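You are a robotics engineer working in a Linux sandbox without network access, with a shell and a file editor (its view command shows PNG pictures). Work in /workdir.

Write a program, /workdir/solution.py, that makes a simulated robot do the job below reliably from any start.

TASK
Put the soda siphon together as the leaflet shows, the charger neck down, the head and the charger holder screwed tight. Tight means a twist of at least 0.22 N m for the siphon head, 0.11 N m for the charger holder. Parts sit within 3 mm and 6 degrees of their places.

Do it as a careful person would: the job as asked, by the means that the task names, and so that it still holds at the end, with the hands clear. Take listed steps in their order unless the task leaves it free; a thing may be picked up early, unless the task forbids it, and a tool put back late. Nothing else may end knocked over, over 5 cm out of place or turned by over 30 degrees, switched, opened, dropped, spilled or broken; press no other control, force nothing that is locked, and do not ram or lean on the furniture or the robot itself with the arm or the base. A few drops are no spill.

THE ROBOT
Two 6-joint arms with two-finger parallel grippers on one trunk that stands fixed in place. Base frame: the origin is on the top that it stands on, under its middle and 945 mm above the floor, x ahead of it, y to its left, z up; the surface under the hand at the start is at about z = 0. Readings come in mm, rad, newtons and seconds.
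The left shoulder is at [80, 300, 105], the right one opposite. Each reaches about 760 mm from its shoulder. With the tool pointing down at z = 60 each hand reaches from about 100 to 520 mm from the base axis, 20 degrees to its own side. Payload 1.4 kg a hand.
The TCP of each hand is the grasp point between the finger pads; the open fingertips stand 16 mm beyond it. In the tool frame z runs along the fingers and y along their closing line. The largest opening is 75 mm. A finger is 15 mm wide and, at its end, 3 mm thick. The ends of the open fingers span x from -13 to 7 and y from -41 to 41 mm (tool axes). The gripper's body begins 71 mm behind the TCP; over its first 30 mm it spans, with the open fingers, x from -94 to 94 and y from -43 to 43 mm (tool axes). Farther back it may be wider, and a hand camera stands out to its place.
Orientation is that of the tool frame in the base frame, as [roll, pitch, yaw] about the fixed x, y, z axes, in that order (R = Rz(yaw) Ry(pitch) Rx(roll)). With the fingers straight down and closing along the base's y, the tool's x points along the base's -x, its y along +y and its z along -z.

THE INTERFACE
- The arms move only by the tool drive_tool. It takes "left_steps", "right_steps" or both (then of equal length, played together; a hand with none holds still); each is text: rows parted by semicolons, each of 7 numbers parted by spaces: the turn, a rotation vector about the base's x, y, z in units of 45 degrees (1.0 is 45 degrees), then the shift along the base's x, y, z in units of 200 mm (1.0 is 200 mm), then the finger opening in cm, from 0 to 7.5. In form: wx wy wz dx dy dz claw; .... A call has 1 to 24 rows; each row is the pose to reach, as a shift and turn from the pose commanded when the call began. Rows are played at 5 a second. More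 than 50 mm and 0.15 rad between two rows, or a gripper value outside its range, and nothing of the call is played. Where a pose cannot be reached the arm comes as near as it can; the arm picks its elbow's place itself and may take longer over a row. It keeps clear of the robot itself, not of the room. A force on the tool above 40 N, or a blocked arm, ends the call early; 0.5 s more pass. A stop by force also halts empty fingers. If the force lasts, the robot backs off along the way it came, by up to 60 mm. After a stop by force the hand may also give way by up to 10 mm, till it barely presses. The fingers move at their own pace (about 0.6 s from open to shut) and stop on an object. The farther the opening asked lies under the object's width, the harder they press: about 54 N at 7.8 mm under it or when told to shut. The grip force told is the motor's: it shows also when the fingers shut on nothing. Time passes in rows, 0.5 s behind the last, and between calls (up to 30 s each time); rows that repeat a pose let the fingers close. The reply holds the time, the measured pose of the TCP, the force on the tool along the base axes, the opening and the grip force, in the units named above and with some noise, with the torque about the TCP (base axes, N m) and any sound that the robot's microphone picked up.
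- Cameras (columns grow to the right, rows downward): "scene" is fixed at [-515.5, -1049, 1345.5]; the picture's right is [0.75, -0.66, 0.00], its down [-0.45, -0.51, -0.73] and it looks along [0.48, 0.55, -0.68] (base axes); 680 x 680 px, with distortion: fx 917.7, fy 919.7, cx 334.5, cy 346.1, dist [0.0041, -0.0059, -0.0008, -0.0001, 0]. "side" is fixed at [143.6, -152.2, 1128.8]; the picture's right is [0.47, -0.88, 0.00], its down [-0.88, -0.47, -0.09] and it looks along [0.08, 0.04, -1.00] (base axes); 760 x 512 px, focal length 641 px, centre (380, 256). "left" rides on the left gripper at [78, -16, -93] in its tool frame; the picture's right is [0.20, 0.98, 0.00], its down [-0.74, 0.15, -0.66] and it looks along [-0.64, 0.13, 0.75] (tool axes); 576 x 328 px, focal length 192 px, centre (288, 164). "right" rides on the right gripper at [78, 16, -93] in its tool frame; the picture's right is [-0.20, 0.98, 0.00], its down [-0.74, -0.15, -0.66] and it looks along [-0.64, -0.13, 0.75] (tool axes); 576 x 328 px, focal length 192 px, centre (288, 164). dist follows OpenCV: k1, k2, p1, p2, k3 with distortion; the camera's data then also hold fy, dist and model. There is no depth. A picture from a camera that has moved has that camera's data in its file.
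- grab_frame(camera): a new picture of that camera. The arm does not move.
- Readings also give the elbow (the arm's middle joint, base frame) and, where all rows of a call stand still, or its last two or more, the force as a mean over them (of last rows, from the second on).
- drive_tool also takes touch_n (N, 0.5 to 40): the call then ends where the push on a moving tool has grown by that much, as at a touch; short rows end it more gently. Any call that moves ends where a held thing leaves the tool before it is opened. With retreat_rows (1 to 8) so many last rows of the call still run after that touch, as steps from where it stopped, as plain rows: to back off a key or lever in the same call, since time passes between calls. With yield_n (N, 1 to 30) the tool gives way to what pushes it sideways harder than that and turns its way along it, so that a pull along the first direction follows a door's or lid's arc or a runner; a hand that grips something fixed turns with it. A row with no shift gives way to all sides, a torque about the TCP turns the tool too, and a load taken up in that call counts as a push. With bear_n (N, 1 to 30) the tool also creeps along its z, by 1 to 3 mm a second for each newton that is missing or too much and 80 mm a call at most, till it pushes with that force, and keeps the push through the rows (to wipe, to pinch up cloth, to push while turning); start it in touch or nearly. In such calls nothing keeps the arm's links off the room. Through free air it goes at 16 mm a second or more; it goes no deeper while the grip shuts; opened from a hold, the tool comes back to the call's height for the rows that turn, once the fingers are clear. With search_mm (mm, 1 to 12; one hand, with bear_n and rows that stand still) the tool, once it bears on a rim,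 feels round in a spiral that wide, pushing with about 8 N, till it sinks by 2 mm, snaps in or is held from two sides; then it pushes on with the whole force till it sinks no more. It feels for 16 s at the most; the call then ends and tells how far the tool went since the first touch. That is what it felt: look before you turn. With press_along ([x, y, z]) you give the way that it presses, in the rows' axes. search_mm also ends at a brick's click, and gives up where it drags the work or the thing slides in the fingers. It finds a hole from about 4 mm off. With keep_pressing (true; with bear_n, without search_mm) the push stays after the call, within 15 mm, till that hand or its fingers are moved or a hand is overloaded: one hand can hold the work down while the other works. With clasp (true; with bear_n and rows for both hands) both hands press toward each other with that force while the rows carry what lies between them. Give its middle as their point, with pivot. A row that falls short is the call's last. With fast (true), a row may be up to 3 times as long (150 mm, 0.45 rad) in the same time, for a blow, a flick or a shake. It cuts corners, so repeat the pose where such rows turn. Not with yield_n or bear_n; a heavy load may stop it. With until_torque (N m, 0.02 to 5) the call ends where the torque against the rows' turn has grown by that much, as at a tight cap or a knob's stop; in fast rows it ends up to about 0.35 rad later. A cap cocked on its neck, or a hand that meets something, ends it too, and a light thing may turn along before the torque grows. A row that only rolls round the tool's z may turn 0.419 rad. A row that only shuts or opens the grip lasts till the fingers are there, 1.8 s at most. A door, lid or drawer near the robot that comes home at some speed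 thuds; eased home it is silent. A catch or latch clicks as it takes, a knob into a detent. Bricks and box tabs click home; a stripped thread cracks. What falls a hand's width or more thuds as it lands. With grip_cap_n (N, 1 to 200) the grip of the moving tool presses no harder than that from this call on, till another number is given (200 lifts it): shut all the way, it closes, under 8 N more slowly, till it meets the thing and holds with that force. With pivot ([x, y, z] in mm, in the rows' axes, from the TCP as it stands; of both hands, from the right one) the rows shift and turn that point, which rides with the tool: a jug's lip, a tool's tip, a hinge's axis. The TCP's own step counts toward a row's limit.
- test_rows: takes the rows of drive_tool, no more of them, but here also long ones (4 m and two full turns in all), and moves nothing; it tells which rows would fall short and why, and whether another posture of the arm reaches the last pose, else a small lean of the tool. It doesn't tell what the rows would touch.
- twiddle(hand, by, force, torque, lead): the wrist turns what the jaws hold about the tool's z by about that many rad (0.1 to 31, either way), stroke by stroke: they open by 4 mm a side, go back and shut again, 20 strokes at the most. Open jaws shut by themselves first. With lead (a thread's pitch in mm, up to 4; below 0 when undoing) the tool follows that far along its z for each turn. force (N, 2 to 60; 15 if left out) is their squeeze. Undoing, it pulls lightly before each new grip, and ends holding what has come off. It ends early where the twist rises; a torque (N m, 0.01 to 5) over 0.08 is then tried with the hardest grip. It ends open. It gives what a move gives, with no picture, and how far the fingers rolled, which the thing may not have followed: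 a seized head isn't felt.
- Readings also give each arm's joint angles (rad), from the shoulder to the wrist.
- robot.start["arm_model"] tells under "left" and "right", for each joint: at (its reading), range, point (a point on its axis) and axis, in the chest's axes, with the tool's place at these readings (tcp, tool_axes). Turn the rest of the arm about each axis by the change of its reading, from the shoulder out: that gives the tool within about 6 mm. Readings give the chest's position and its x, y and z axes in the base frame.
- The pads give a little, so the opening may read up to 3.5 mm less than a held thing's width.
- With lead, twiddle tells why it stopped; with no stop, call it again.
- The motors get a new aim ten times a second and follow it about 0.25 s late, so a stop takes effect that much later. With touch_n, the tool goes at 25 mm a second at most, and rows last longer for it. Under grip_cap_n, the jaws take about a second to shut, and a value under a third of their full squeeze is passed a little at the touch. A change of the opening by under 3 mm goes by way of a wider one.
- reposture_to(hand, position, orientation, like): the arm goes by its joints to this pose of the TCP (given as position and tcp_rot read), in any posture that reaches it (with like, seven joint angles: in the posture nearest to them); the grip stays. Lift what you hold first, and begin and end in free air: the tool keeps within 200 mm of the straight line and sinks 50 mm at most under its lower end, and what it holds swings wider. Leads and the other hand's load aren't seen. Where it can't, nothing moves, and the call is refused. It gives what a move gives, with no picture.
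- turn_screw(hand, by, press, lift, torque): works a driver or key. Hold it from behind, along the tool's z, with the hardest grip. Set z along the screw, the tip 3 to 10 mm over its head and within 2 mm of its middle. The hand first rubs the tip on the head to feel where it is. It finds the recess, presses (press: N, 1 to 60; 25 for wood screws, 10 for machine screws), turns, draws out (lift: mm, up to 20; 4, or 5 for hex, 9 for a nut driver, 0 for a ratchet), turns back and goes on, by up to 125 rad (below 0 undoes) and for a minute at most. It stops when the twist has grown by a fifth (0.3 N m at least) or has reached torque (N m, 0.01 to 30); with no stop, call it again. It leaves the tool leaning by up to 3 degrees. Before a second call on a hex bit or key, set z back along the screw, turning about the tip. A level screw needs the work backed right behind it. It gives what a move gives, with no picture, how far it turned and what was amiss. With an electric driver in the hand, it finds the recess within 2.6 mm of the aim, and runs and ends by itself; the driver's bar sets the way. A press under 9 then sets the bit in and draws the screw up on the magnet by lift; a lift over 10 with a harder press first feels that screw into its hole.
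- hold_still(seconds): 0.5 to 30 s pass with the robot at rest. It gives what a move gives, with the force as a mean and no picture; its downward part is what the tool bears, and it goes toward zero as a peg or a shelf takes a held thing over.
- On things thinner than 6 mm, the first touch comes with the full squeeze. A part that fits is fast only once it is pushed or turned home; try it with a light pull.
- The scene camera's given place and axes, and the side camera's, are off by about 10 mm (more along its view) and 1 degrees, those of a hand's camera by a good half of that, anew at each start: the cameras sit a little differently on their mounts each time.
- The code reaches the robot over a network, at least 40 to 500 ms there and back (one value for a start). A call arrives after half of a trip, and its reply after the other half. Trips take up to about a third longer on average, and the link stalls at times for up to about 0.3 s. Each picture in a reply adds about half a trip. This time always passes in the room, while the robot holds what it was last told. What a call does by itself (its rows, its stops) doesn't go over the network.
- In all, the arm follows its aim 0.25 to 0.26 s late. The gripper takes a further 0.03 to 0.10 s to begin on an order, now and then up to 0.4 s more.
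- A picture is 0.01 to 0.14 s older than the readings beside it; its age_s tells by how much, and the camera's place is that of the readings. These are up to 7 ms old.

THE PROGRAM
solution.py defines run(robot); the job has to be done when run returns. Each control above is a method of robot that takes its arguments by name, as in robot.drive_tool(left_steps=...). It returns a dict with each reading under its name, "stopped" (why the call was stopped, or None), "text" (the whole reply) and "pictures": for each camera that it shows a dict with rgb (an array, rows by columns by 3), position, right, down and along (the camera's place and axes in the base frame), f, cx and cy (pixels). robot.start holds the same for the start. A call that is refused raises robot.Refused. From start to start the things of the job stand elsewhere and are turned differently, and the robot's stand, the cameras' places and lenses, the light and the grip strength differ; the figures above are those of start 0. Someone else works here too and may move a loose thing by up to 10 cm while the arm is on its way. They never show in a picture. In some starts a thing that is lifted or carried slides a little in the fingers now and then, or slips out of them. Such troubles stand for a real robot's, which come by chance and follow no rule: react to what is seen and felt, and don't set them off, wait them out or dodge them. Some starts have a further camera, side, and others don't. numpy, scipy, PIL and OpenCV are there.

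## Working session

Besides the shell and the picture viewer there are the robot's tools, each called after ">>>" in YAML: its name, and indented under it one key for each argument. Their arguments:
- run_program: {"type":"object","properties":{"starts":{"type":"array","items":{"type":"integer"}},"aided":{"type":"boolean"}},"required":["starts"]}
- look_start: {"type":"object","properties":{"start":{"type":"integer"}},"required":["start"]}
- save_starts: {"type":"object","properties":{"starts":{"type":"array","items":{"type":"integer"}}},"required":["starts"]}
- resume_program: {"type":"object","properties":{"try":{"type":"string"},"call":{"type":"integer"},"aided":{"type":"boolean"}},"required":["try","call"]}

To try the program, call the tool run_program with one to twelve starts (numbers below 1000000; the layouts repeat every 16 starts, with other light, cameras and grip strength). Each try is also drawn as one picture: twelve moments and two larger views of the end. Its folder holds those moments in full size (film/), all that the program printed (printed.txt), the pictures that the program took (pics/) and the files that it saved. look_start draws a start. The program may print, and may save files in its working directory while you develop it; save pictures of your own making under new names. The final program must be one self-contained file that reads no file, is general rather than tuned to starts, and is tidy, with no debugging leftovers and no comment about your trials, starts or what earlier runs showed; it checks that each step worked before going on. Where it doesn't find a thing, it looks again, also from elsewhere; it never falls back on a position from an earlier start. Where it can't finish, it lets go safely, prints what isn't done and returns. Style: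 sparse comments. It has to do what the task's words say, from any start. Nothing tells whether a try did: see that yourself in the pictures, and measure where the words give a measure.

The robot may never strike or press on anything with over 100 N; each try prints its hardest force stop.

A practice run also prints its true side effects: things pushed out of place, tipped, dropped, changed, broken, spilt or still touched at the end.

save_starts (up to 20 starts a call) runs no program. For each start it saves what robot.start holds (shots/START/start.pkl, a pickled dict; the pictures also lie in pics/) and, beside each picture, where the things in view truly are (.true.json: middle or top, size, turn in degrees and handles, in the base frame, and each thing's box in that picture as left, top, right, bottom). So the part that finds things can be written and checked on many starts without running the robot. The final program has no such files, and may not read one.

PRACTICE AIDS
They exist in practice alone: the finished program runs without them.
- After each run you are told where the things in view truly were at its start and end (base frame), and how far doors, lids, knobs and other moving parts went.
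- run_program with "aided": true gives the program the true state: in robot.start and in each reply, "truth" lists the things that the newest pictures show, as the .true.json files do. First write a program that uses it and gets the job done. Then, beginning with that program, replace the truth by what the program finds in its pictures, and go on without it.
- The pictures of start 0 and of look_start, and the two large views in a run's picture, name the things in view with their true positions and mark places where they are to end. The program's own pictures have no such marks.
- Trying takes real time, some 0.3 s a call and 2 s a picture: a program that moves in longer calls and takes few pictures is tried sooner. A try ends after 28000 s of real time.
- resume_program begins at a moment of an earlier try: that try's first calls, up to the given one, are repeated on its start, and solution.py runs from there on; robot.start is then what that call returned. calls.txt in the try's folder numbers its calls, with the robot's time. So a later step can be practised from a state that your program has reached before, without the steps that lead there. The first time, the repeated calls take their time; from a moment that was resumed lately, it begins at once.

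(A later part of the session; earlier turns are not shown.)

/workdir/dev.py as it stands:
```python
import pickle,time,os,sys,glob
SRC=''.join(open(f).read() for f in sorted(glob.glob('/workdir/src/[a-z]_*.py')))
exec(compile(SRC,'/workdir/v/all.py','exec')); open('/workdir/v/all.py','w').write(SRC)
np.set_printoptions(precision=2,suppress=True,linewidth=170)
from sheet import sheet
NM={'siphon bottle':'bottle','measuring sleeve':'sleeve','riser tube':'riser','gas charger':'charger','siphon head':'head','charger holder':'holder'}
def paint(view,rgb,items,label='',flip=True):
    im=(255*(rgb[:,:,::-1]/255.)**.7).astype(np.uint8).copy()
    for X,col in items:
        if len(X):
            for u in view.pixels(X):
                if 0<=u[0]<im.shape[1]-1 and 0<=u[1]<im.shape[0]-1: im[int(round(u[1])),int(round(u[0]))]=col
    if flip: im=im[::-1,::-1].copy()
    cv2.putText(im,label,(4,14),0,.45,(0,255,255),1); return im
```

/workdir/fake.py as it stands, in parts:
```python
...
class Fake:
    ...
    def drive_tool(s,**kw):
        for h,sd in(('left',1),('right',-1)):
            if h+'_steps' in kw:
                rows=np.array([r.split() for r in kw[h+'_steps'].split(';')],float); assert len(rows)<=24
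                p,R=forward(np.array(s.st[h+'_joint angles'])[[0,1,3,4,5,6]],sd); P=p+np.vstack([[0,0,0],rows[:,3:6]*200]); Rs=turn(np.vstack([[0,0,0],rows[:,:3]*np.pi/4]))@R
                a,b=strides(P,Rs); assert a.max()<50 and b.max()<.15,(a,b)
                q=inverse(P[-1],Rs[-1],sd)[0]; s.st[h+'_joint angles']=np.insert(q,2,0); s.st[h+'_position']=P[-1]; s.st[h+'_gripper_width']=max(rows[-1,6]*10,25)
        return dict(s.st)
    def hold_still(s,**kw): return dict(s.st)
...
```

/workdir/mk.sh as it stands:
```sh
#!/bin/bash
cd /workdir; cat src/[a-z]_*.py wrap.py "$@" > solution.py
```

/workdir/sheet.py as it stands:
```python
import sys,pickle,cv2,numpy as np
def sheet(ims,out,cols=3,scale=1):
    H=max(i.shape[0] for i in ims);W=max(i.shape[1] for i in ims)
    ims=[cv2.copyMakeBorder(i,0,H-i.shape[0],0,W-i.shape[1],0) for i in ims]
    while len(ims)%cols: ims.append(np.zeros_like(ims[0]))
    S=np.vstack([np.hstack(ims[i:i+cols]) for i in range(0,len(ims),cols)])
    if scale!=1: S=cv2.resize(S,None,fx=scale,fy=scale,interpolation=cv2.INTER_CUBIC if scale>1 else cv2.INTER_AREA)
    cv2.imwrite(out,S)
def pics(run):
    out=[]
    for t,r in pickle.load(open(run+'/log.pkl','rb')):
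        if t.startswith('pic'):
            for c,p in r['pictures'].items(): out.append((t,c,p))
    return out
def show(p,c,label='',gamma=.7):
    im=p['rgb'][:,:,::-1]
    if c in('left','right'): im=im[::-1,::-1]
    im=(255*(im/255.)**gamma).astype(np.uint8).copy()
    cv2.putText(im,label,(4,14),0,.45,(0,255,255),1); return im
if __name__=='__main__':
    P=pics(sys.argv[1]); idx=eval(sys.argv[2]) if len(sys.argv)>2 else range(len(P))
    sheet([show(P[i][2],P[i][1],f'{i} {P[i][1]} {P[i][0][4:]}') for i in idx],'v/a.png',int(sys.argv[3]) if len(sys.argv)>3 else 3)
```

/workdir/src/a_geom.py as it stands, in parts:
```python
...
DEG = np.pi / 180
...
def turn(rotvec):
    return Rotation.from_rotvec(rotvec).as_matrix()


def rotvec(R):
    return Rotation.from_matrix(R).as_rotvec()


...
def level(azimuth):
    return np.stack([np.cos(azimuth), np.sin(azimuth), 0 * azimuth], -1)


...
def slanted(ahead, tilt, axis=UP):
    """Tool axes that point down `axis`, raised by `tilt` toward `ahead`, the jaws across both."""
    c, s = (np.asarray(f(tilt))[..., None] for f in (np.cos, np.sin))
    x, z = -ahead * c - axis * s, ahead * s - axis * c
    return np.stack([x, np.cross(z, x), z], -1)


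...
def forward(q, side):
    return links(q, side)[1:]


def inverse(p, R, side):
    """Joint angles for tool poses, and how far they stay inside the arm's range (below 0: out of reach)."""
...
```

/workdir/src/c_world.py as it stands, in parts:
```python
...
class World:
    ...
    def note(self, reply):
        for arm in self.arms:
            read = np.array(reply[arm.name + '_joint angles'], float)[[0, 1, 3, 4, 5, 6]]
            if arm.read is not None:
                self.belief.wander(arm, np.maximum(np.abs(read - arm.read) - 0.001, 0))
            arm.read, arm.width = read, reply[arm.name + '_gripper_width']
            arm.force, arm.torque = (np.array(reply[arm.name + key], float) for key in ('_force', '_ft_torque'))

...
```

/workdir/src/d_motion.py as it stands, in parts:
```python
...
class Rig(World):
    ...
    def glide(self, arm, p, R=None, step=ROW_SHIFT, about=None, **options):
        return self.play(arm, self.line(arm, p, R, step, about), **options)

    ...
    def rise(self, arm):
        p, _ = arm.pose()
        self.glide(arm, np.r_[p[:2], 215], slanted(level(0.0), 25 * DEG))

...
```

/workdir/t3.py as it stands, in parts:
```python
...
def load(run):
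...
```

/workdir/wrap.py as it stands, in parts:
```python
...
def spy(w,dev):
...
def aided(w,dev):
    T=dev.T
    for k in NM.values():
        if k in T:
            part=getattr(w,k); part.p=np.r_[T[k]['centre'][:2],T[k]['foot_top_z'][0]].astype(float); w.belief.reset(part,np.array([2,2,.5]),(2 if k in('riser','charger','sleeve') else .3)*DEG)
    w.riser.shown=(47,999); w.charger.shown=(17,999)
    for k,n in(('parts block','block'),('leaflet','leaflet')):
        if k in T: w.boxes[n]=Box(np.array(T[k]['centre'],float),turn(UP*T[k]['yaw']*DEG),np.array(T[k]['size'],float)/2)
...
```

View /workdir/v/a.png

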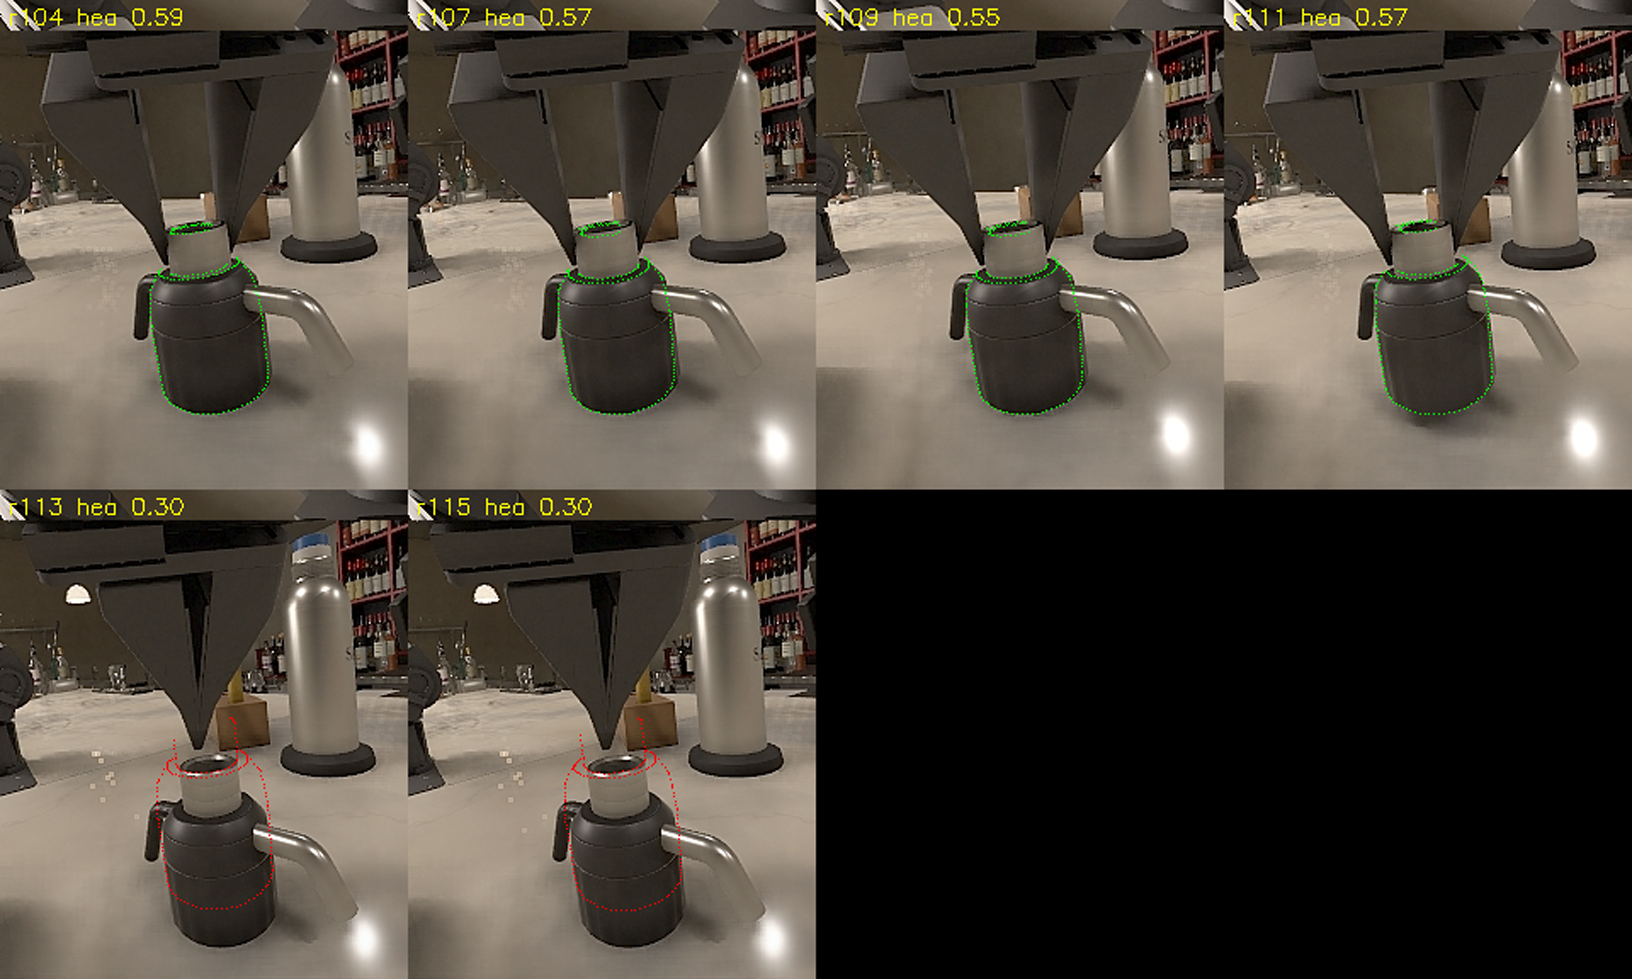

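```bash
cd /workdir && cat > u2.py <<'EOF'
from dev import *
J=[0,1,3,4,5,6]; np.set_printoptions(precision=2,suppress=True,linewidth=170,floatmode='fixed',sign=' ')
def lags(run,h,side):
    L=pickle.load(open(glob.glob(f'runs/{run}*/log.pkl')[0],'rb')); st=L[0][2]; q=np.array(st[h+'_joint angles'])[J]; p,R=forward(q,side); out=[]; qc0=q
    for i,(name,kw,rep) in enumerate(L):
        if h+'_steps' in kw:
            rows=np.array([r.split() for r in kw[h+'_steps'].split(';')],float); Q=inverse(p+rows[:,3:6]*200,turn(rows[:,:3]*np.pi/4)@R,side)[0]
            p,R=p+rows[-1,3:6]*200,turn(rows[-1,:3]*np.pi/4)@R; q1=np.array(rep[h+'_joint angles'])[J]
            if rep['stopped']: break
            Q=np.vstack([qc0,Q]); out.append((i,(Q[-1]-q1)/DEG,(Q[-1]-Q[-2])/DEG,(Q[-1]-Q[0])/DEG,(q1-q)/DEG,len(rows))); q=q1; qc0=Q[-1]
    return out
if __name__=='__main__':
  for r in lags(sys.argv[1],'left',1)[:44]: print(f'{r[0]:3d} {r[5]:2d} lag',r[1],'last',r[2].round(1),'moved',r[4].round(1))
EOF
python3 u2.py 008
```

```text
  1  4 lag [-0.15 -0.77  0.58 -0.59  0.26  0.01] last [ 0.10 -4.80  0.80 -2.50  0.20  0.00] moved [  0.40 -20.80   4.80  -9.10   0.30   0.20]
  3  5 lag [-0.72 -0.49  0.87 -0.08 -0.79 -0.44] last [-3.10 -7.10  2.40  0.40 -2.10 -2.20] moved [-13.30 -32.80  10.40   1.30  -8.40  -9.30]
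  5  9 lag [ 0.29  0.53 -0.05 -0.12 -0.05  0.11] last [ 2.60  4.40  0.80 -1.10 -2.60 -1.70] moved [54.30 11.70 16.80 -7.20  5.00  1.30]
  7  9 lag [-0.54  0.05 -0.28 -0.47 -0.63 -0.47] last [-11.00  -0.70  -0.40  -2.50  -5.70  -3.00] moved [-54.30 -11.60 -15.10   8.10  -5.00  -0.20]
 11 13 lag [-0.47 -0.07  0.43 -0.33 -0.14 -0.18] last [ 6.00  0.80  5.50 -3.80  1.80  5.90] moved [ 87.50  -9.60  39.30 -14.40  21.70  32.30]
 13  4 lag [-0.26  0.66  0.02 -0.45 -0.02 -0.16] last [-0.80  1.40  2.30 -3.60 -0.20 -0.50] moved [ -3.60   3.20  10.40 -13.70  -0.90  -2.10]
 15  2 lag [-0.49  0.28  0.30 -0.51 -0.53 -0.37] last [-0.60  1.50  1.40 -3.10 -0.30 -0.50] moved [-1.00  3.30  2.60 -6.00 -0.20 -0.80]
 17  1 lag [-0.35 -0.01  0.11 -0.21 -0.50 -0.28] last [-0.40 -0.40  0.40 -0.20 -0.70 -0.20] moved [-0.50 -0.10  0.60 -0.50 -0.70 -0.30]
 19  2 lag [-0.06 -0.01  0.11 -0.21 -0.15 -0.05] last [ 0.00  0.00  0.00  0.00  0.00  0.00] moved [-0.30  0.00  0.00  0.00 -0.30 -0.20]
 20  2 lag [-0.06 -0.01  0.11 -0.21 -0.15 -0.05] last [ 0.00  0.00  0.00  0.00  0.00  0.00] moved [ 0.00  0.00  0.00  0.00  0.00  0.00]
 22  4 lag [-0.25 -0.42 -0.58  0.40 -0.22 -0.16] last [-0.00 -0.10 -2.20  2.30 -0.00 -0.00] moved [ 0.10 -0.70 -8.00  9.10  0.00  0.00]
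 24 11 lag [-0.59 -0.06  0.49 -0.49 -0.22 -0.14] last [-0.50  6.00 -2.50 -0.30 -0.20  1.30] moved [-22.70  46.20 -79.60  30.80  -8.90 -18.00]
 28  3 lag [-0.11 -0.56  0.50 -0.44 -0.10  0.06] last [ 0.00 -0.90  3.00 -1.90  0.00  0.00] moved [-0.40 -2.60  9.70 -6.00 -0.10 -0.10]
 31  1 lag [ 0.09 -0.62  0.78 -0.66  0.07  0.24] last [ 0.50 -1.10  2.10 -1.90  0.30  0.50] moved [ 0.30 -1.10  1.80 -1.70  0.10  0.30]
 34  1 lag [ 0.19 -0.68  0.77 -0.60  0.38  0.41] last [ 0.50 -0.10  0.20 -0.20  0.30  0.40] moved [ 0.40  0.00  0.20 -0.20  0.00  0.20]
 37  2 lag [ 0.30 -0.43  0.46 -0.56  0.52  0.34] last [ 0.10 -0.60  2.40 -1.80  0.10  0.00] moved [ 0.10 -1.60  5.30 -3.70  0.10  0.10]
 40  4 lag [-0.04 -0.31  0.51 -0.52 -0.10 -0.10] last [ 0.00 -0.40  2.00 -1.60  0.00 -0.00] moved [ 0.30 -1.90  8.40 -6.70  0.70  0.40]
 43  2 lag [-0.04 -0.20  0.22 -0.29 -0.10 -0.10] last [ 0.00  0.00  0.00  0.00  0.00  0.00] moved [ 0.00 -0.10  0.30 -0.20  0.00  0.00]
 44  2 lag [ 0.11  0.04 -0.51  0.35  0.12  0.22] last [ 0.20 -0.90 -3.20  4.10  0.10  0.20] moved [ 0.30 -2.30 -5.20  7.40  0.00  0.10]
 49  2 lag [ 0.22 -0.08 -0.05 -0.05  0.12  0.22] last [ 0.00  0.00  0.00  0.00  0.00  0.00] moved [-0.10  0.10 -0.50  0.40  0.00  0.00]
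 50  7 lag [ 0.01 -0.36  0.44 -0.49  0.01  0.55] last [-3.70 -4.60  5.20 -5.10 -1.20  1.50] moved [-26.70 -40.20  40.20 -21.30  -5.00  -4.50]
 52  4 lag [ 0.17  0.36  0.18 -0.45  0.07  0.57] last [-0.10  1.20  2.00 -3.20 -0.00  0.20] moved [ -0.40   3.00   8.90 -12.40  -0.20   0.60]
 54  2 lag [ 0.21  0.41  0.21 -0.49  0.13  0.39] last [ 0.20  1.50  1.20 -2.40  0.10  0.00] moved [ 0.30  2.90  2.50 -4.80  0.10  0.30]
 56  1 lag [ 0.43  0.31  0.33 -0.62  0.38  0.33] last [ 0.30 -0.10  0.10 -0.00  0.20 -0.10] moved [ 0.10  0.00  0.00  0.10  0.00  0.00]
 58  2 lag [-0.09  0.31 -0.07 -0.10 -0.13 -0.01] last [ 0.00  0.00  0.00  0.00  0.00  0.00] moved [ 0.50  0.00  0.40 -0.50  0.50  0.30]
 59  2 lag [-0.09  0.42 -0.07 -0.10 -0.13 -0.01] last [ 0.00  0.00  0.00  0.00  0.00  0.00] moved [ 0.00 -0.10  0.00  0.00  0.00  0.00]
 61  7 lag [ 0.23  0.30 -0.27 -0.01  0.12  0.23] last [ 0.00  0.60 -2.70  2.10  0.00  0.00] moved [ -0.30   2.60 -17.30  14.90  -0.20  -0.20]
 63  9 lag [ 0.07  0.74 -0.74  0.45 -0.41  0.08] last [  1.40  11.00 -14.70   7.70  -3.20   1.30] moved [ 25.70  42.10 -80.00  39.90   3.70   3.00]
 67  3 lag [ 0.09 -0.64  0.97 -0.90 -0.06 -0.16] last [-0.10 -2.00  4.80 -2.90  0.00 -0.10] moved [-0.20 -6.40 16.30 -9.10 -0.30  0.00]
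 70  1 lag [ 0.13 -0.56  0.77 -0.76  0.17 -0.12] last [ 0.00 -3.80  6.30 -4.40  0.30 -0.40] moved [ 0.00 -3.90  6.50 -4.50  0.10 -0.40]
 73  1 lag [-0.12 -0.59  0.54 -0.59 -0.01 -0.25] last [-0.10 -0.40  0.90 -0.50  0.10 -0.20] moved [ 0.20 -0.40  1.10 -0.70  0.30 -0.10]
 76  2 lag [-0.25 -0.08  0.10 -0.26 -0.14 -0.28] last [-0.20 -1.50  3.50 -2.20 -0.10 -0.10] moved [-0.20 -3.60  7.80 -4.90 -0.10 -0.20]
 79  6 lag [-0.24 -0.24  0.19 -0.30  0.05 -0.25] last [-0.00 -0.70  2.40 -1.60 -0.00 -0.00] moved [ -0.20  -5.20  16.00 -10.40  -0.30  -0.20]
 82  7 lag [-0.27 -0.25  0.62 -0.63  0.45 -0.40] last [-0.00 -0.50  2.10 -1.60 -0.00 -0.00] moved [ -0.20  -4.70  15.80 -11.50  -0.50  -0.10]
 85  7 lag [-0.30  0.04 -0.14  0.04  0.24 -0.22] last [-0.00 -0.20  1.80 -1.60 -0.00  0.00] moved [ -0.10  -2.40  14.20 -11.90  -0.10   0.00]
 88  2 lag [-0.07  0.04 -0.14 -0.08 -0.17 -0.34] last [ 0.00  0.00  0.00  0.00  0.00  0.00] moved [-0.20  0.00  0.00  0.10  0.40  0.10]
 89  2 lag [ 0.21  0.18 -0.64  0.29 -0.75 -0.04] last [ 0.20 -2.80 -1.00  3.70  0.10  0.10] moved [ 0.00 -5.90 -1.10  7.00  0.80 -0.10]
 93  9 lag [-0.29 -0.21 -0.22  0.38 -0.01 -0.12] last [-7.10  0.80 -4.40  4.90  0.70 -1.80] moved [-59.80 -10.50 -17.60  35.00 -13.20 -10.30]
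110  9 lag [ 0.94  0.81 -1.43  1.25  0.46  1.15] last [ 6.00  5.00 -1.20  0.10  3.00  6.30] moved [86.20 16.40 10.00 -4.90 48.90 64.60]
```

```bash
cd /workdir && cat > u3.py <<'EOF'
from dev import *
J=[0,1,3,4,5,6]; np.set_printoptions(precision=2,suppress=True,linewidth=170,floatmode='fixed',sign=' ')
L=pickle.load(open(glob.glob(f'runs/{sys.argv[1]}*/log.pkl')[0],'rb')); last=L[0][2]
def tool(rep,h): return np.array(rep[h+'_position']),Rotation.from_euler('xyz',rep[h+'_tcp_rot']).as_matrix()
h='left'; p,R=tool(last,h); pic=last['pictures'][h]; e=R.T@(np.array(pic['position'])-p); M=np.array([pic[k] for k in('right','down','along')])@R
print({k:v for k,v in pic.items() if k!='rgb'})
for i,(name,kw,rep) in enumerate(L[:60]):
    if 'left_position' in rep:
        if 'right_steps' in kw: print(i,'idle',np.array(rep[h+'_position'])-last[h+'_position'],round(rep['time_s']-last['time_s'],1))
        last=rep
    elif h in rep['pictures']:
        pic=rep['pictures'][h]; Rc=np.array([pic[k] for k in('right','down','along')]); R=Rc.T@M; p=np.array(pic['position'])-R@e; p0,R0=tool(last,h)
        print(i,p-p0,rotvec(R@R0.T)/DEG,pic['age_s'])
EOF
python3 u3.py 008
```

```text
{'position': array([ 320.80,  280.70,  211.30]), 'right': array([-0.20,  0.98, -0.00]), 'down': array([ 0.75,  0.16,  0.64]), 'along': array([ 0.63,  0.13, -0.76]), 'f': 192.4, 'cx': 288.0, 'cy': 164.0, 'age_s': 0.127}
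2 idle [ 0.00  0.00  0.20] 1.7
4 idle [-0.20  0.50 -1.30] 2.3
6 [ 0.40  0.47 -0.11] [ 0.06 -0.01  0.06] 0.113
8 idle [ 0.00  0.30  0.10] 4.0
10 idle [ 0.00  0.00  0.20] 4.9
12 [ 0.21  0.79 -0.40] [ 0.02 -0.01  0.01] 0.101
14 [ 0.21  0.84 -1.27] [ 0.35  0.03  0.08] 0.129
16 [ 0.18  0.69 -0.16] [ 0.07 -0.03  0.02] 0.125
18 [ 0.03  0.60 -0.33] [ 0.09 -0.05  0.04] 0.111
21 [ 0.01  0.54 -0.20] [-0.01 -0.01 -0.05] 0.1
23 [ 0.15  0.59 -0.35] [ 0.01  0.05 -0.03] 0.108
25 [ 0.63 -0.48  0.05] [-0.02  0.03  0.02] 0.131
26 idle [ 0.60 -1.00  0.40] 4.3
29 [ 0.19  0.40 -0.10] [ 0.01 -0.00  0.11] 0.099
32 [ 0.35  0.53 -0.22] [-0.02 -0.05  0.08] 0.119
35 [ 0.06  0.51 -0.13] [ 0.01  0.05 -0.01] 0.12
38 [-0.14  0.28 -0.35] [ 0.11 -0.12  0.18] 0.113
41 [ 0.67  1.17 -0.52] [ 0.01  0.02  0.10] 0.129
45 [-0.01  0.91 -0.30] [ 0.03  0.01  0.02] 0.11
48 idle [ 0.00  0.00  0.10] 5.1
51 [-0.00  0.43 -0.47] [-0.04  0.08  0.19] 0.1
53 [-0.44  0.43 -0.83] [ 0.02 -0.01  0.08] 0.119
55 [-0.17  0.62 -0.44] [-0.02 -0.03 -0.00] 0.128
57 [-0.19  0.71 -0.37] [ 0.01 -0.02  0.03] 0.121
```

```bash
cd /workdir && cat > x3.py <<'EOF'
def main(dev):
    w=Rig(dev); spy(w,dev); aided(w,dev); L,Rt=w.arms
    for a in w.arms: w.rise(a)
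    a=L; side=1; dev.hold_still(seconds=3); w.note(dev.last)
    def raw(d,n=1,hold=0,claw=7.5):
        rows=[f'0 0 0 {d[0]*min(k,n)/n/200} {d[1]*min(k,n)/n/200} {d[2]*min(k,n)/n/200} {claw}' for k in range(1,n+hold+1)]
        return np.array(dev.drive_tool(left_steps=';'.join(rows))['left_position'])
    def still(t): return np.array(dev.hold_still(seconds=t)['left_position'])
    w.glide(a,np.array([320,120,290.]),slanted(level(-.7),42*DEG)); p=still(4); cmd=p.copy(); out=open('o.txt','w')
    for d,n,hold in[((0,0,-20),3,0),((0,0,8),1,0),((2,0,0),1,0),((-2,0,0),1,0),((0,2,0),1,0),((0,-1,0),1,0),((0,0,-3),1,0),((-1,1,0),1,0),((0,0,20),3,8),((0,0,-8),1,8),((2,0,0),1,8),((-2,0,0),1,8),((0,2,0),1,8),((0,-1,0),1,8),((0,0,-3),1,8),((-1,1,0),1,8),((0,0,-30),20,0),((0,0,30),20,0)]:
        cmd=cmd+d; e=[raw(d,n,hold)-cmd]+[still(t)-cmd for t in(.5,.5,1,2,4)]
        print(d,n,hold,*e,file=out)
    out.close()
EOF
./mk.sh x0.py x3.py
```

```text
(no output)
```

>>> run_program:
  starts: [25,4]
  aided: true

```text
start 25: the program ran to its end; ended at 263 s after 113 calls; force stops 0; side effects: none; picture: runs/010_start25/film.png
truly, at the start (base frame, mm): siphon bottle middle [317.0, 21.0, 90.0], turned 40.0 degrees; measuring sleeve middle [143.0, 109.0, 30.0], turned -176.0 degrees; riser tube middle [339.0, 183.0, 91.0], turned -119.0 degrees; gas charger middle [314.0, 140.0, 68.0], turned -119.0 degrees; siphon head middle [132.0, -58.0, 32.0], turned 104.0 degrees; charger holder middle [349.0, -144.0, 33.0], turned 3.0 degrees; parts block middle [339.0, 183.0, 26.0], turned -119.0 degrees; leaflet middle [541.0, -218.0, 133.0], turned -89.0 degrees; round tray middle [270.0, -650.0, 12.0], turned -90.0 degrees; napkin caddy middle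 [725.0, 415.0, -59.0], turned -90.0 degrees
truly, at the end (base frame, mm): siphon bottle middle [317.0, 21.0, 90.0], turned 40.0 degrees; measuring sleeve middle [143.0, 109.0, 30.0], turned -176.0 degrees; riser tube middle [339.0, 183.0, 91.0], turned -119.0 degrees; gas charger middle [314.0, 140.0, 68.0], turned -119.0 degrees; siphon head middle [132.0, -58.0, 32.0], turned 104.0 degrees; charger holder middle [349.0, -144.0, 33.0], turned 3.0 degrees; leaflet middle [541.0, -218.0, 133.0], turned -89.0 degrees; parts block middle [339.0, 183.0, 26.0], turned -119.0 degrees; round tray middle [270.0, -650.0, 12.0], turned -90.0 degrees

start 4: the program ran to its end; ended at 249 s after 113 calls; force stops 0; side effects: none; picture: runs/010_start4/film.png
truly, at the start (base frame, mm): siphon bottle middle [244.0, -1.0, 90.0], turned -156.0 degrees; measuring sleeve middle [313.0, 121.0, 30.0], turned 167.0 degrees; riser tube middle [422.0, 216.0, 91.0], turned -90.0 degrees; gas charger middle [424.0, 168.0, 68.0], turned -86.0 degrees; siphon head middle [361.0, -64.0, 32.0], turned -113.0 degrees; charger holder middle [270.0, -137.0, 33.0], turned 24.0 degrees; parts block middle [420.0, 218.0, 26.0], turned -86.0 degrees; leaflet middle [530.0, -171.0, 133.0], turned -88.0 degrees; round tray middle [270.0, -650.0, 12.0], turned -90.0 degrees; napkin caddy middle [725.0, 415.0, -59.0], turned -90.0 degrees; short straw middle [706.0, 575.0, -52.0], turned -75.0 degrees
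truly, at the end (base frame, mm): siphon bottle middle [244.0, -1.0, 90.0], turned -156.0 degrees; measuring sleeve middle [313.0, 121.0, 30.0], turned 167.0 degrees; riser tube middle [422.0, 216.0, 91.0], turned -90.0 degrees; gas charger middle [424.0, 168.0, 68.0], turned -86.0 degrees; siphon head middle [361.0, -64.0, 32.0], turned -113.0 degrees; charger holder middle [270.0, -137.0, 33.0], turned 24.0 degrees; leaflet middle [530.0, -171.0, 133.0], turned -88.0 degrees; parts block middle [420.0, 218.0, 26.0], turned -86.0 degrees; round tray middle [270.0, -650.0, 12.0], turned -90.0 degrees
```

```bash
cd /workdir && cat runs/010*/o.txt; tail -qn1 runs/010*/dev.txt; ls -la --time-style=full-iso runs/010*/o.txt
```

```text
(0, 0, -20) 3 0 [0.5 0.8 0.3] [0.5 0.8 0.2] [0.5 0.8 0.2] [0.5 0.8 0.2] [0.4 0.8 0.1] [0.4 0.9 0. ]
(0, 0, 8) 1 0 [-0.3  0.8  0.1] [-0.2  0.9  0.2] [-0.2  0.9  0.2] [-0.2  0.8  0.2] [-0.2  0.8  0.3] [-0.3  0.9  0.5]
(2, 0, 0) 1 0 [0.1 0.6 0.1] [0.1 0.6 0.1] [0.1 0.6 0.1] [0.2 0.6 0.2] [0.2 0.6 0.3] [0.3 0.7 0.4]
(-2, 0, 0) 1 0 [ 1.8 -0.5  0.4] [ 1.7 -0.5  0.4] [ 1.7 -0.5  0.4] [ 1.7 -0.5  0.4] [ 1.7 -0.6  0.4] [ 1.6 -0.6  0.4]
(0, 2, 0) 1 0 [ 1.4 -0.7  1.1] [ 1.4 -0.7  1.1] [ 1.4 -0.7  1.1] [ 1.4 -0.7  1.1] [ 1.4 -0.6  1.1] [ 1.4 -0.5  1.1]
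(0, -1, 0) 1 0 [ 0.7 -0.9  1.1] [ 0.7 -0.8  1.1] [ 0.7 -0.8  1.1] [ 0.7 -0.8  1.1] [ 0.7 -0.8  1.1] [ 0.6 -0.8  1.2]
(0, 0, -3) 1 0 [-0.3  0.2  0.3] [-0.3  0.2  0.2] [-0.3  0.2  0.2] [-0.4  0.2  0.1] [-0.4  0.2  0.1] [-0.4  0.2  0. ]
(-1, 1, 0) 1 0 [-0.2 -0.7  0.4] [ 0.  -0.3  0.2] [ 0.  -0.3  0.2] [ 0.  -0.3  0.2] [-0.1 -0.3  0.1] [-0.1 -0.3  0.1]
(0, 0, 20) 3 8 [-0.1  0.6  0.7] [-0.1  0.6  0.7] [-0.1  0.6  0.8] [-0.1  0.6  0.8] [0.  0.6 0.9] [0.  0.6 1. ]
(0, 0, -8) 1 8 [ 0.4  0.2 -0.7] [ 0.4  0.2 -0.7] [ 0.4  0.2 -0.7] [ 0.4  0.2 -0.7] [ 0.4  0.3 -0.8] [ 0.3  0.3 -0.8]
(2, 0, 0) 1 8 [-1.2  0.7 -0.8] [-1.2  0.8 -0.7] [-1.1  0.8 -0.7] [-1.1  0.8 -0.6] [-1.1  0.8 -0.6] [-1.   0.8 -0.4]
(-2, 0, 0) 1 8 [ 0.5  0.3 -0.3] [ 0.5  0.3 -0.3] [ 0.5  0.3 -0.3] [ 0.5  0.3 -0.3] [ 0.5  0.4 -0.3] [ 0.5  0.4 -0.4]
(0, 2, 0) 1 8 [ 0.6 -0.7  0. ] [ 0.6 -0.7  0. ] [ 0.6 -0.7  0. ] [ 0.6 -0.6 -0.1] [ 0.6 -0.6 -0.1] [ 0.6 -0.5 -0.1]
(0, -1, 0) 1 8 [ 0.1 -0.1 -0.8] [ 0.1 -0.1 -0.8] [ 0.1 -0.1 -0.8] [ 0.1 -0.1 -0.9] [ 0.1 -0.1 -0.9] [ 0.  -0.1 -0.8]
(0, 0, -3) 1 8 [ 0.1  0.  -0.5] [ 0.1  0.  -0.5] [ 0.1  0.  -0.6] [ 0.   0.1 -0.6] [ 0.   0.1 -0.7] [ 0.   0.1 -0.7]
(-1, 1, 0) 1 8 [ 0.6 -0.2 -0.5] [ 0.6 -0.2 -0.5] [ 0.6 -0.2 -0.5] [ 0.6 -0.2 -0.5] [ 0.5 -0.2 -0.6] [ 0.5 -0.1 -0.6]
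(0, 0, -30) 20 0 [-0.2 -0.1  0.2] [-0.1  0.2  0.1] [-0.1  0.2  0.1] [-0.1  0.2  0. ] [-0.1  0.3  0. ] [-0.1  0.3 -0.1]
(0, 0, 30) 20 0 [0.7 0.4 0. ] [0.7 0.4 0. ] [0.7 0.4 0. ] [0.7 0.4 0.1] [0.8 0.4 0.2] [0.8 0.4 0.3]
(0, 0, -20) 3 0 [ 0.1 -1.   3.5] [ 0.  -0.8  3. ] [ 0.  -0.8  3. ] [ 0.  -0.8  2.9] [ 0.  -0.8  2.9] [-0.1 -0.8  2.8]
(0, 0, 8) 1 0 [-0.1 -1.1  3.4] [ 0.  -0.9  3.5] [ 0.  -0.9  3.5] [ 0.  -0.9  3.5] [ 0.  -0.9  3.5] [ 0.  -0.9  3.5]
(2, 0, 0) 1 0 [-0.6 -0.6  2.9] [-0.5 -0.6  3.2] [-0.5 -0.6  3.2] [-0.4 -0.6  3.2] [-0.4 -0.6  3.3] [-0.3 -0.6  3.4]
(-2, 0, 0) 1 0 [ 1.1 -1.2  3.5] [ 1.1 -1.2  3.5] [ 1.1 -1.2  3.5] [ 1.1 -1.2  3.5] [ 1.1 -1.2  3.5] [ 1.1 -1.2  3.4]
(0, 2, 0) 1 0 [ 1.5 -2.1  3.3] [ 1.5 -2.1  3.3] [ 1.5 -2.   3.3] [ 1.5 -2.   3.2] [ 1.5 -2.   3.2] [ 1.6 -1.9  3.2]
(0, -1, 0) 1 0 [ 1.2 -1.4  3.3] [ 1.2 -1.4  3.3] [ 1.2 -1.4  3.3] [ 1.2 -1.4  3.3] [ 1.1 -1.4  3.4] [ 1.1 -1.4  3.4]
(0, 0, -3) 1 0 [ 0.5 -1.2  4.4] [ 0.5 -1.2  4.3] [ 0.5 -1.2  4.3] [ 0.5 -1.2  4.3] [ 0.5 -1.2  4.2] [ 0.4 -1.2  4.1]
(-1, 1, 0) 1 0 [ 1.  -1.1  3.5] [ 0.9 -1.3  3.5] [ 0.9 -1.3  3.4] [ 0.9 -1.3  3.4] [ 0.9 -1.3  3.4] [ 0.8 -1.3  3.3]
(0, 0, 20) 3 8 [ 1.  -0.9  3.4] [ 1.  -0.9  3.4] [ 1.  -0.9  3.4] [ 1.  -0.9  3.5] [ 1.  -0.9  3.5] [ 1.1 -0.9  3.6]
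(0, 0, -8) 1 8 [ 1.1 -0.9  2.9] [ 1.1 -0.9  2.8] [ 1.1 -0.8  2.8] [ 1.1 -0.8  2.8] [ 1.1 -0.8  2.8] [ 1.1 -0.8  2.7]
(2, 0, 0) 1 8 [-0.5 -0.6  2.8] [-0.5 -0.6  2.8] [-0.5 -0.6  2.8] [-0.4 -0.6  2.8] [-0.4 -0.6  2.8] [-0.4 -0.5  2.8]
(-2, 0, 0) 1 8 [ 1.  -1.2  2.9] [ 1.  -1.1  2.9] [ 1.  -1.1  2.9] [ 1.  -1.1  2.9] [ 1.  -1.1  2.8] [ 0.9 -1.1  2.8]
(0, 2, 0) 1 8 [ 1.3 -1.9  3.5] [ 1.3 -1.9  3.5] [ 1.3 -1.8  3.5] [ 1.4 -1.8  3.4] [ 1.4 -1.8  3.4] [ 1.4 -1.7  3.4]
(0, -1, 0) 1 8 [ 1.4 -0.6  3.4] [ 1.4 -0.6  3.4] [ 1.4 -0.6  3.4] [ 1.4 -0.6  3.4] [ 0.8 -1.3  3.4] [ 0.8 -1.3  3.4]
(0, 0, -3) 1 8 [ 0.1 -0.8  2.9] [ 0.1 -0.8  2.9] [ 0.1 -0.8  2.9] [ 0.  -0.8  2.8] [ 0.  -0.7  2.8] [ 0.  -0.7  2.7]
(-1, 1, 0) 1 8 [ 0.4 -1.4  3.6] [ 0.4 -1.4  3.5] [ 0.4 -1.4  3.5] [ 0.4 -1.4  3.5] [ 0.4 -1.4  3.5] [ 0.3 -1.3  3.4]
(0, 0, -30) 20 0 [ 0.4 -1.1  3.9] [ 0.4 -1.   3.4] [ 0.5 -1.   3.2] [ 0.5 -1.   3.2] [ 0.5 -1.   3.2] [ 0.5 -0.9  3.1]
(0, 0, 30) 20 0 [ 0.6 -1.   3.1] [ 0.6 -1.   3.2] [ 0.6 -1.   3.2] [ 0.6 -1.   3.3] [ 0.6 -1.   3.3] [ 0.7 -1.   3.5]
[113 391s] hold_ r 1 d [0. 0. 0.] w0 {'seconds': 4} P [ 397.2 -296.3  213. ] F [-0.3 -0.6  0.4] T [-0.02, 0.0, 0.0] g 75.0 0.1  
[113 374s] hold_ r 1 d [0. 0. 0.] w0 {'seconds': 4} P [ 397.5 -297.3  214.5] F [0.9 0.6 0.5] T [-0.01, 0.01, -0.01] g 75.1 0.0  
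-rw-r--r-- 1 agent agent 2045 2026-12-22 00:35:20.489299324 +0000 runs/010_start25/o.txt
-rw-r--r-- 1 agent agent 2105 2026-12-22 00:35:05.469298807 +0000 runs/010_start4/o.txt
```

```bash
cd /workdir && cat > u3.py <<'EOF'
from dev import *
np.set_printoptions(precision=4,suppress=True,linewidth=170)
def tool(rep,h): return np.array(rep[h+'_position']),Rotation.from_euler('xyz',rep[h+'_tcp_rot']).as_matrix()
for run in ('007','008','006'):
  L=pickle.load(open(glob.glob(f'runs/{run}*/log.pkl')[0],'rb'))
  for h in('left','right'):
    E=[];M=[]
    for i,(name,kw,rep) in enumerate(L):
        if 'left_position' in rep: last=rep
        elif h in rep['pictures']:
            pic=rep['pictures'][h]; q=np.array(last[h+'_joint angles'])[[0,1,3,4,5,6]]; p,R=forward(q,1 if h=='left' else -1); E.append(R.T@(np.array(pic['position'])-p)); M.append(np.array([pic[k] for k in('right','down','along')])@R)
    print(run,h,len(E),np.median(E,0),np.median(np.abs(E-np.median(E,0)),0),np.median(M,0).ravel())
print(pic['right'],pic['position'])
EOF
python3 u3.py
```

```text
007 left 29 [ 77.6707 -15.7526 -92.5691] [0.2542 0.1752 0.1354] [ 0.2036  0.9791 -0.0003 -0.7385  0.1534 -0.6567 -0.6427  0.1338  0.7542]
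007 right 17 [ 78.3565  16.0088 -93.943 ] [0.4091 0.0705 0.0406] [-0.2027  0.9793 -0.0004 -0.739  -0.1532 -0.6562 -0.6426 -0.1328  0.7546]
008 left 35 [ 77.7033 -15.8423 -92.5228] [0.2484 0.1954 0.11  ] [ 0.2038  0.979  -0.0007 -0.7389  0.1536 -0.6562 -0.6424  0.1339  0.7546]
008 right 36 [ 78.2587  16.0685 -93.8268] [0.2006 0.25   0.252 ] [-0.2024  0.9793 -0.0003 -0.7388 -0.1528 -0.6562 -0.6427 -0.1327  0.7545]
006 left 29 [ 78.2635 -16.1921 -93.1528] [0.1582 0.1699 0.2685] [ 0.2031  0.9791 -0.0005 -0.738   0.1528 -0.6572 -0.6434  0.1339  0.7537]
006 right 17 [ 76.7514  15.8289 -92.3891] [0.181  0.0728 0.0554] [-0.2017  0.9795 -0.0007 -0.7385 -0.1525 -0.6569 -0.6435 -0.1319  0.754 ]
[-0.7054  0.6846  0.1836] [ 195.6 -121.4  112.1]
```

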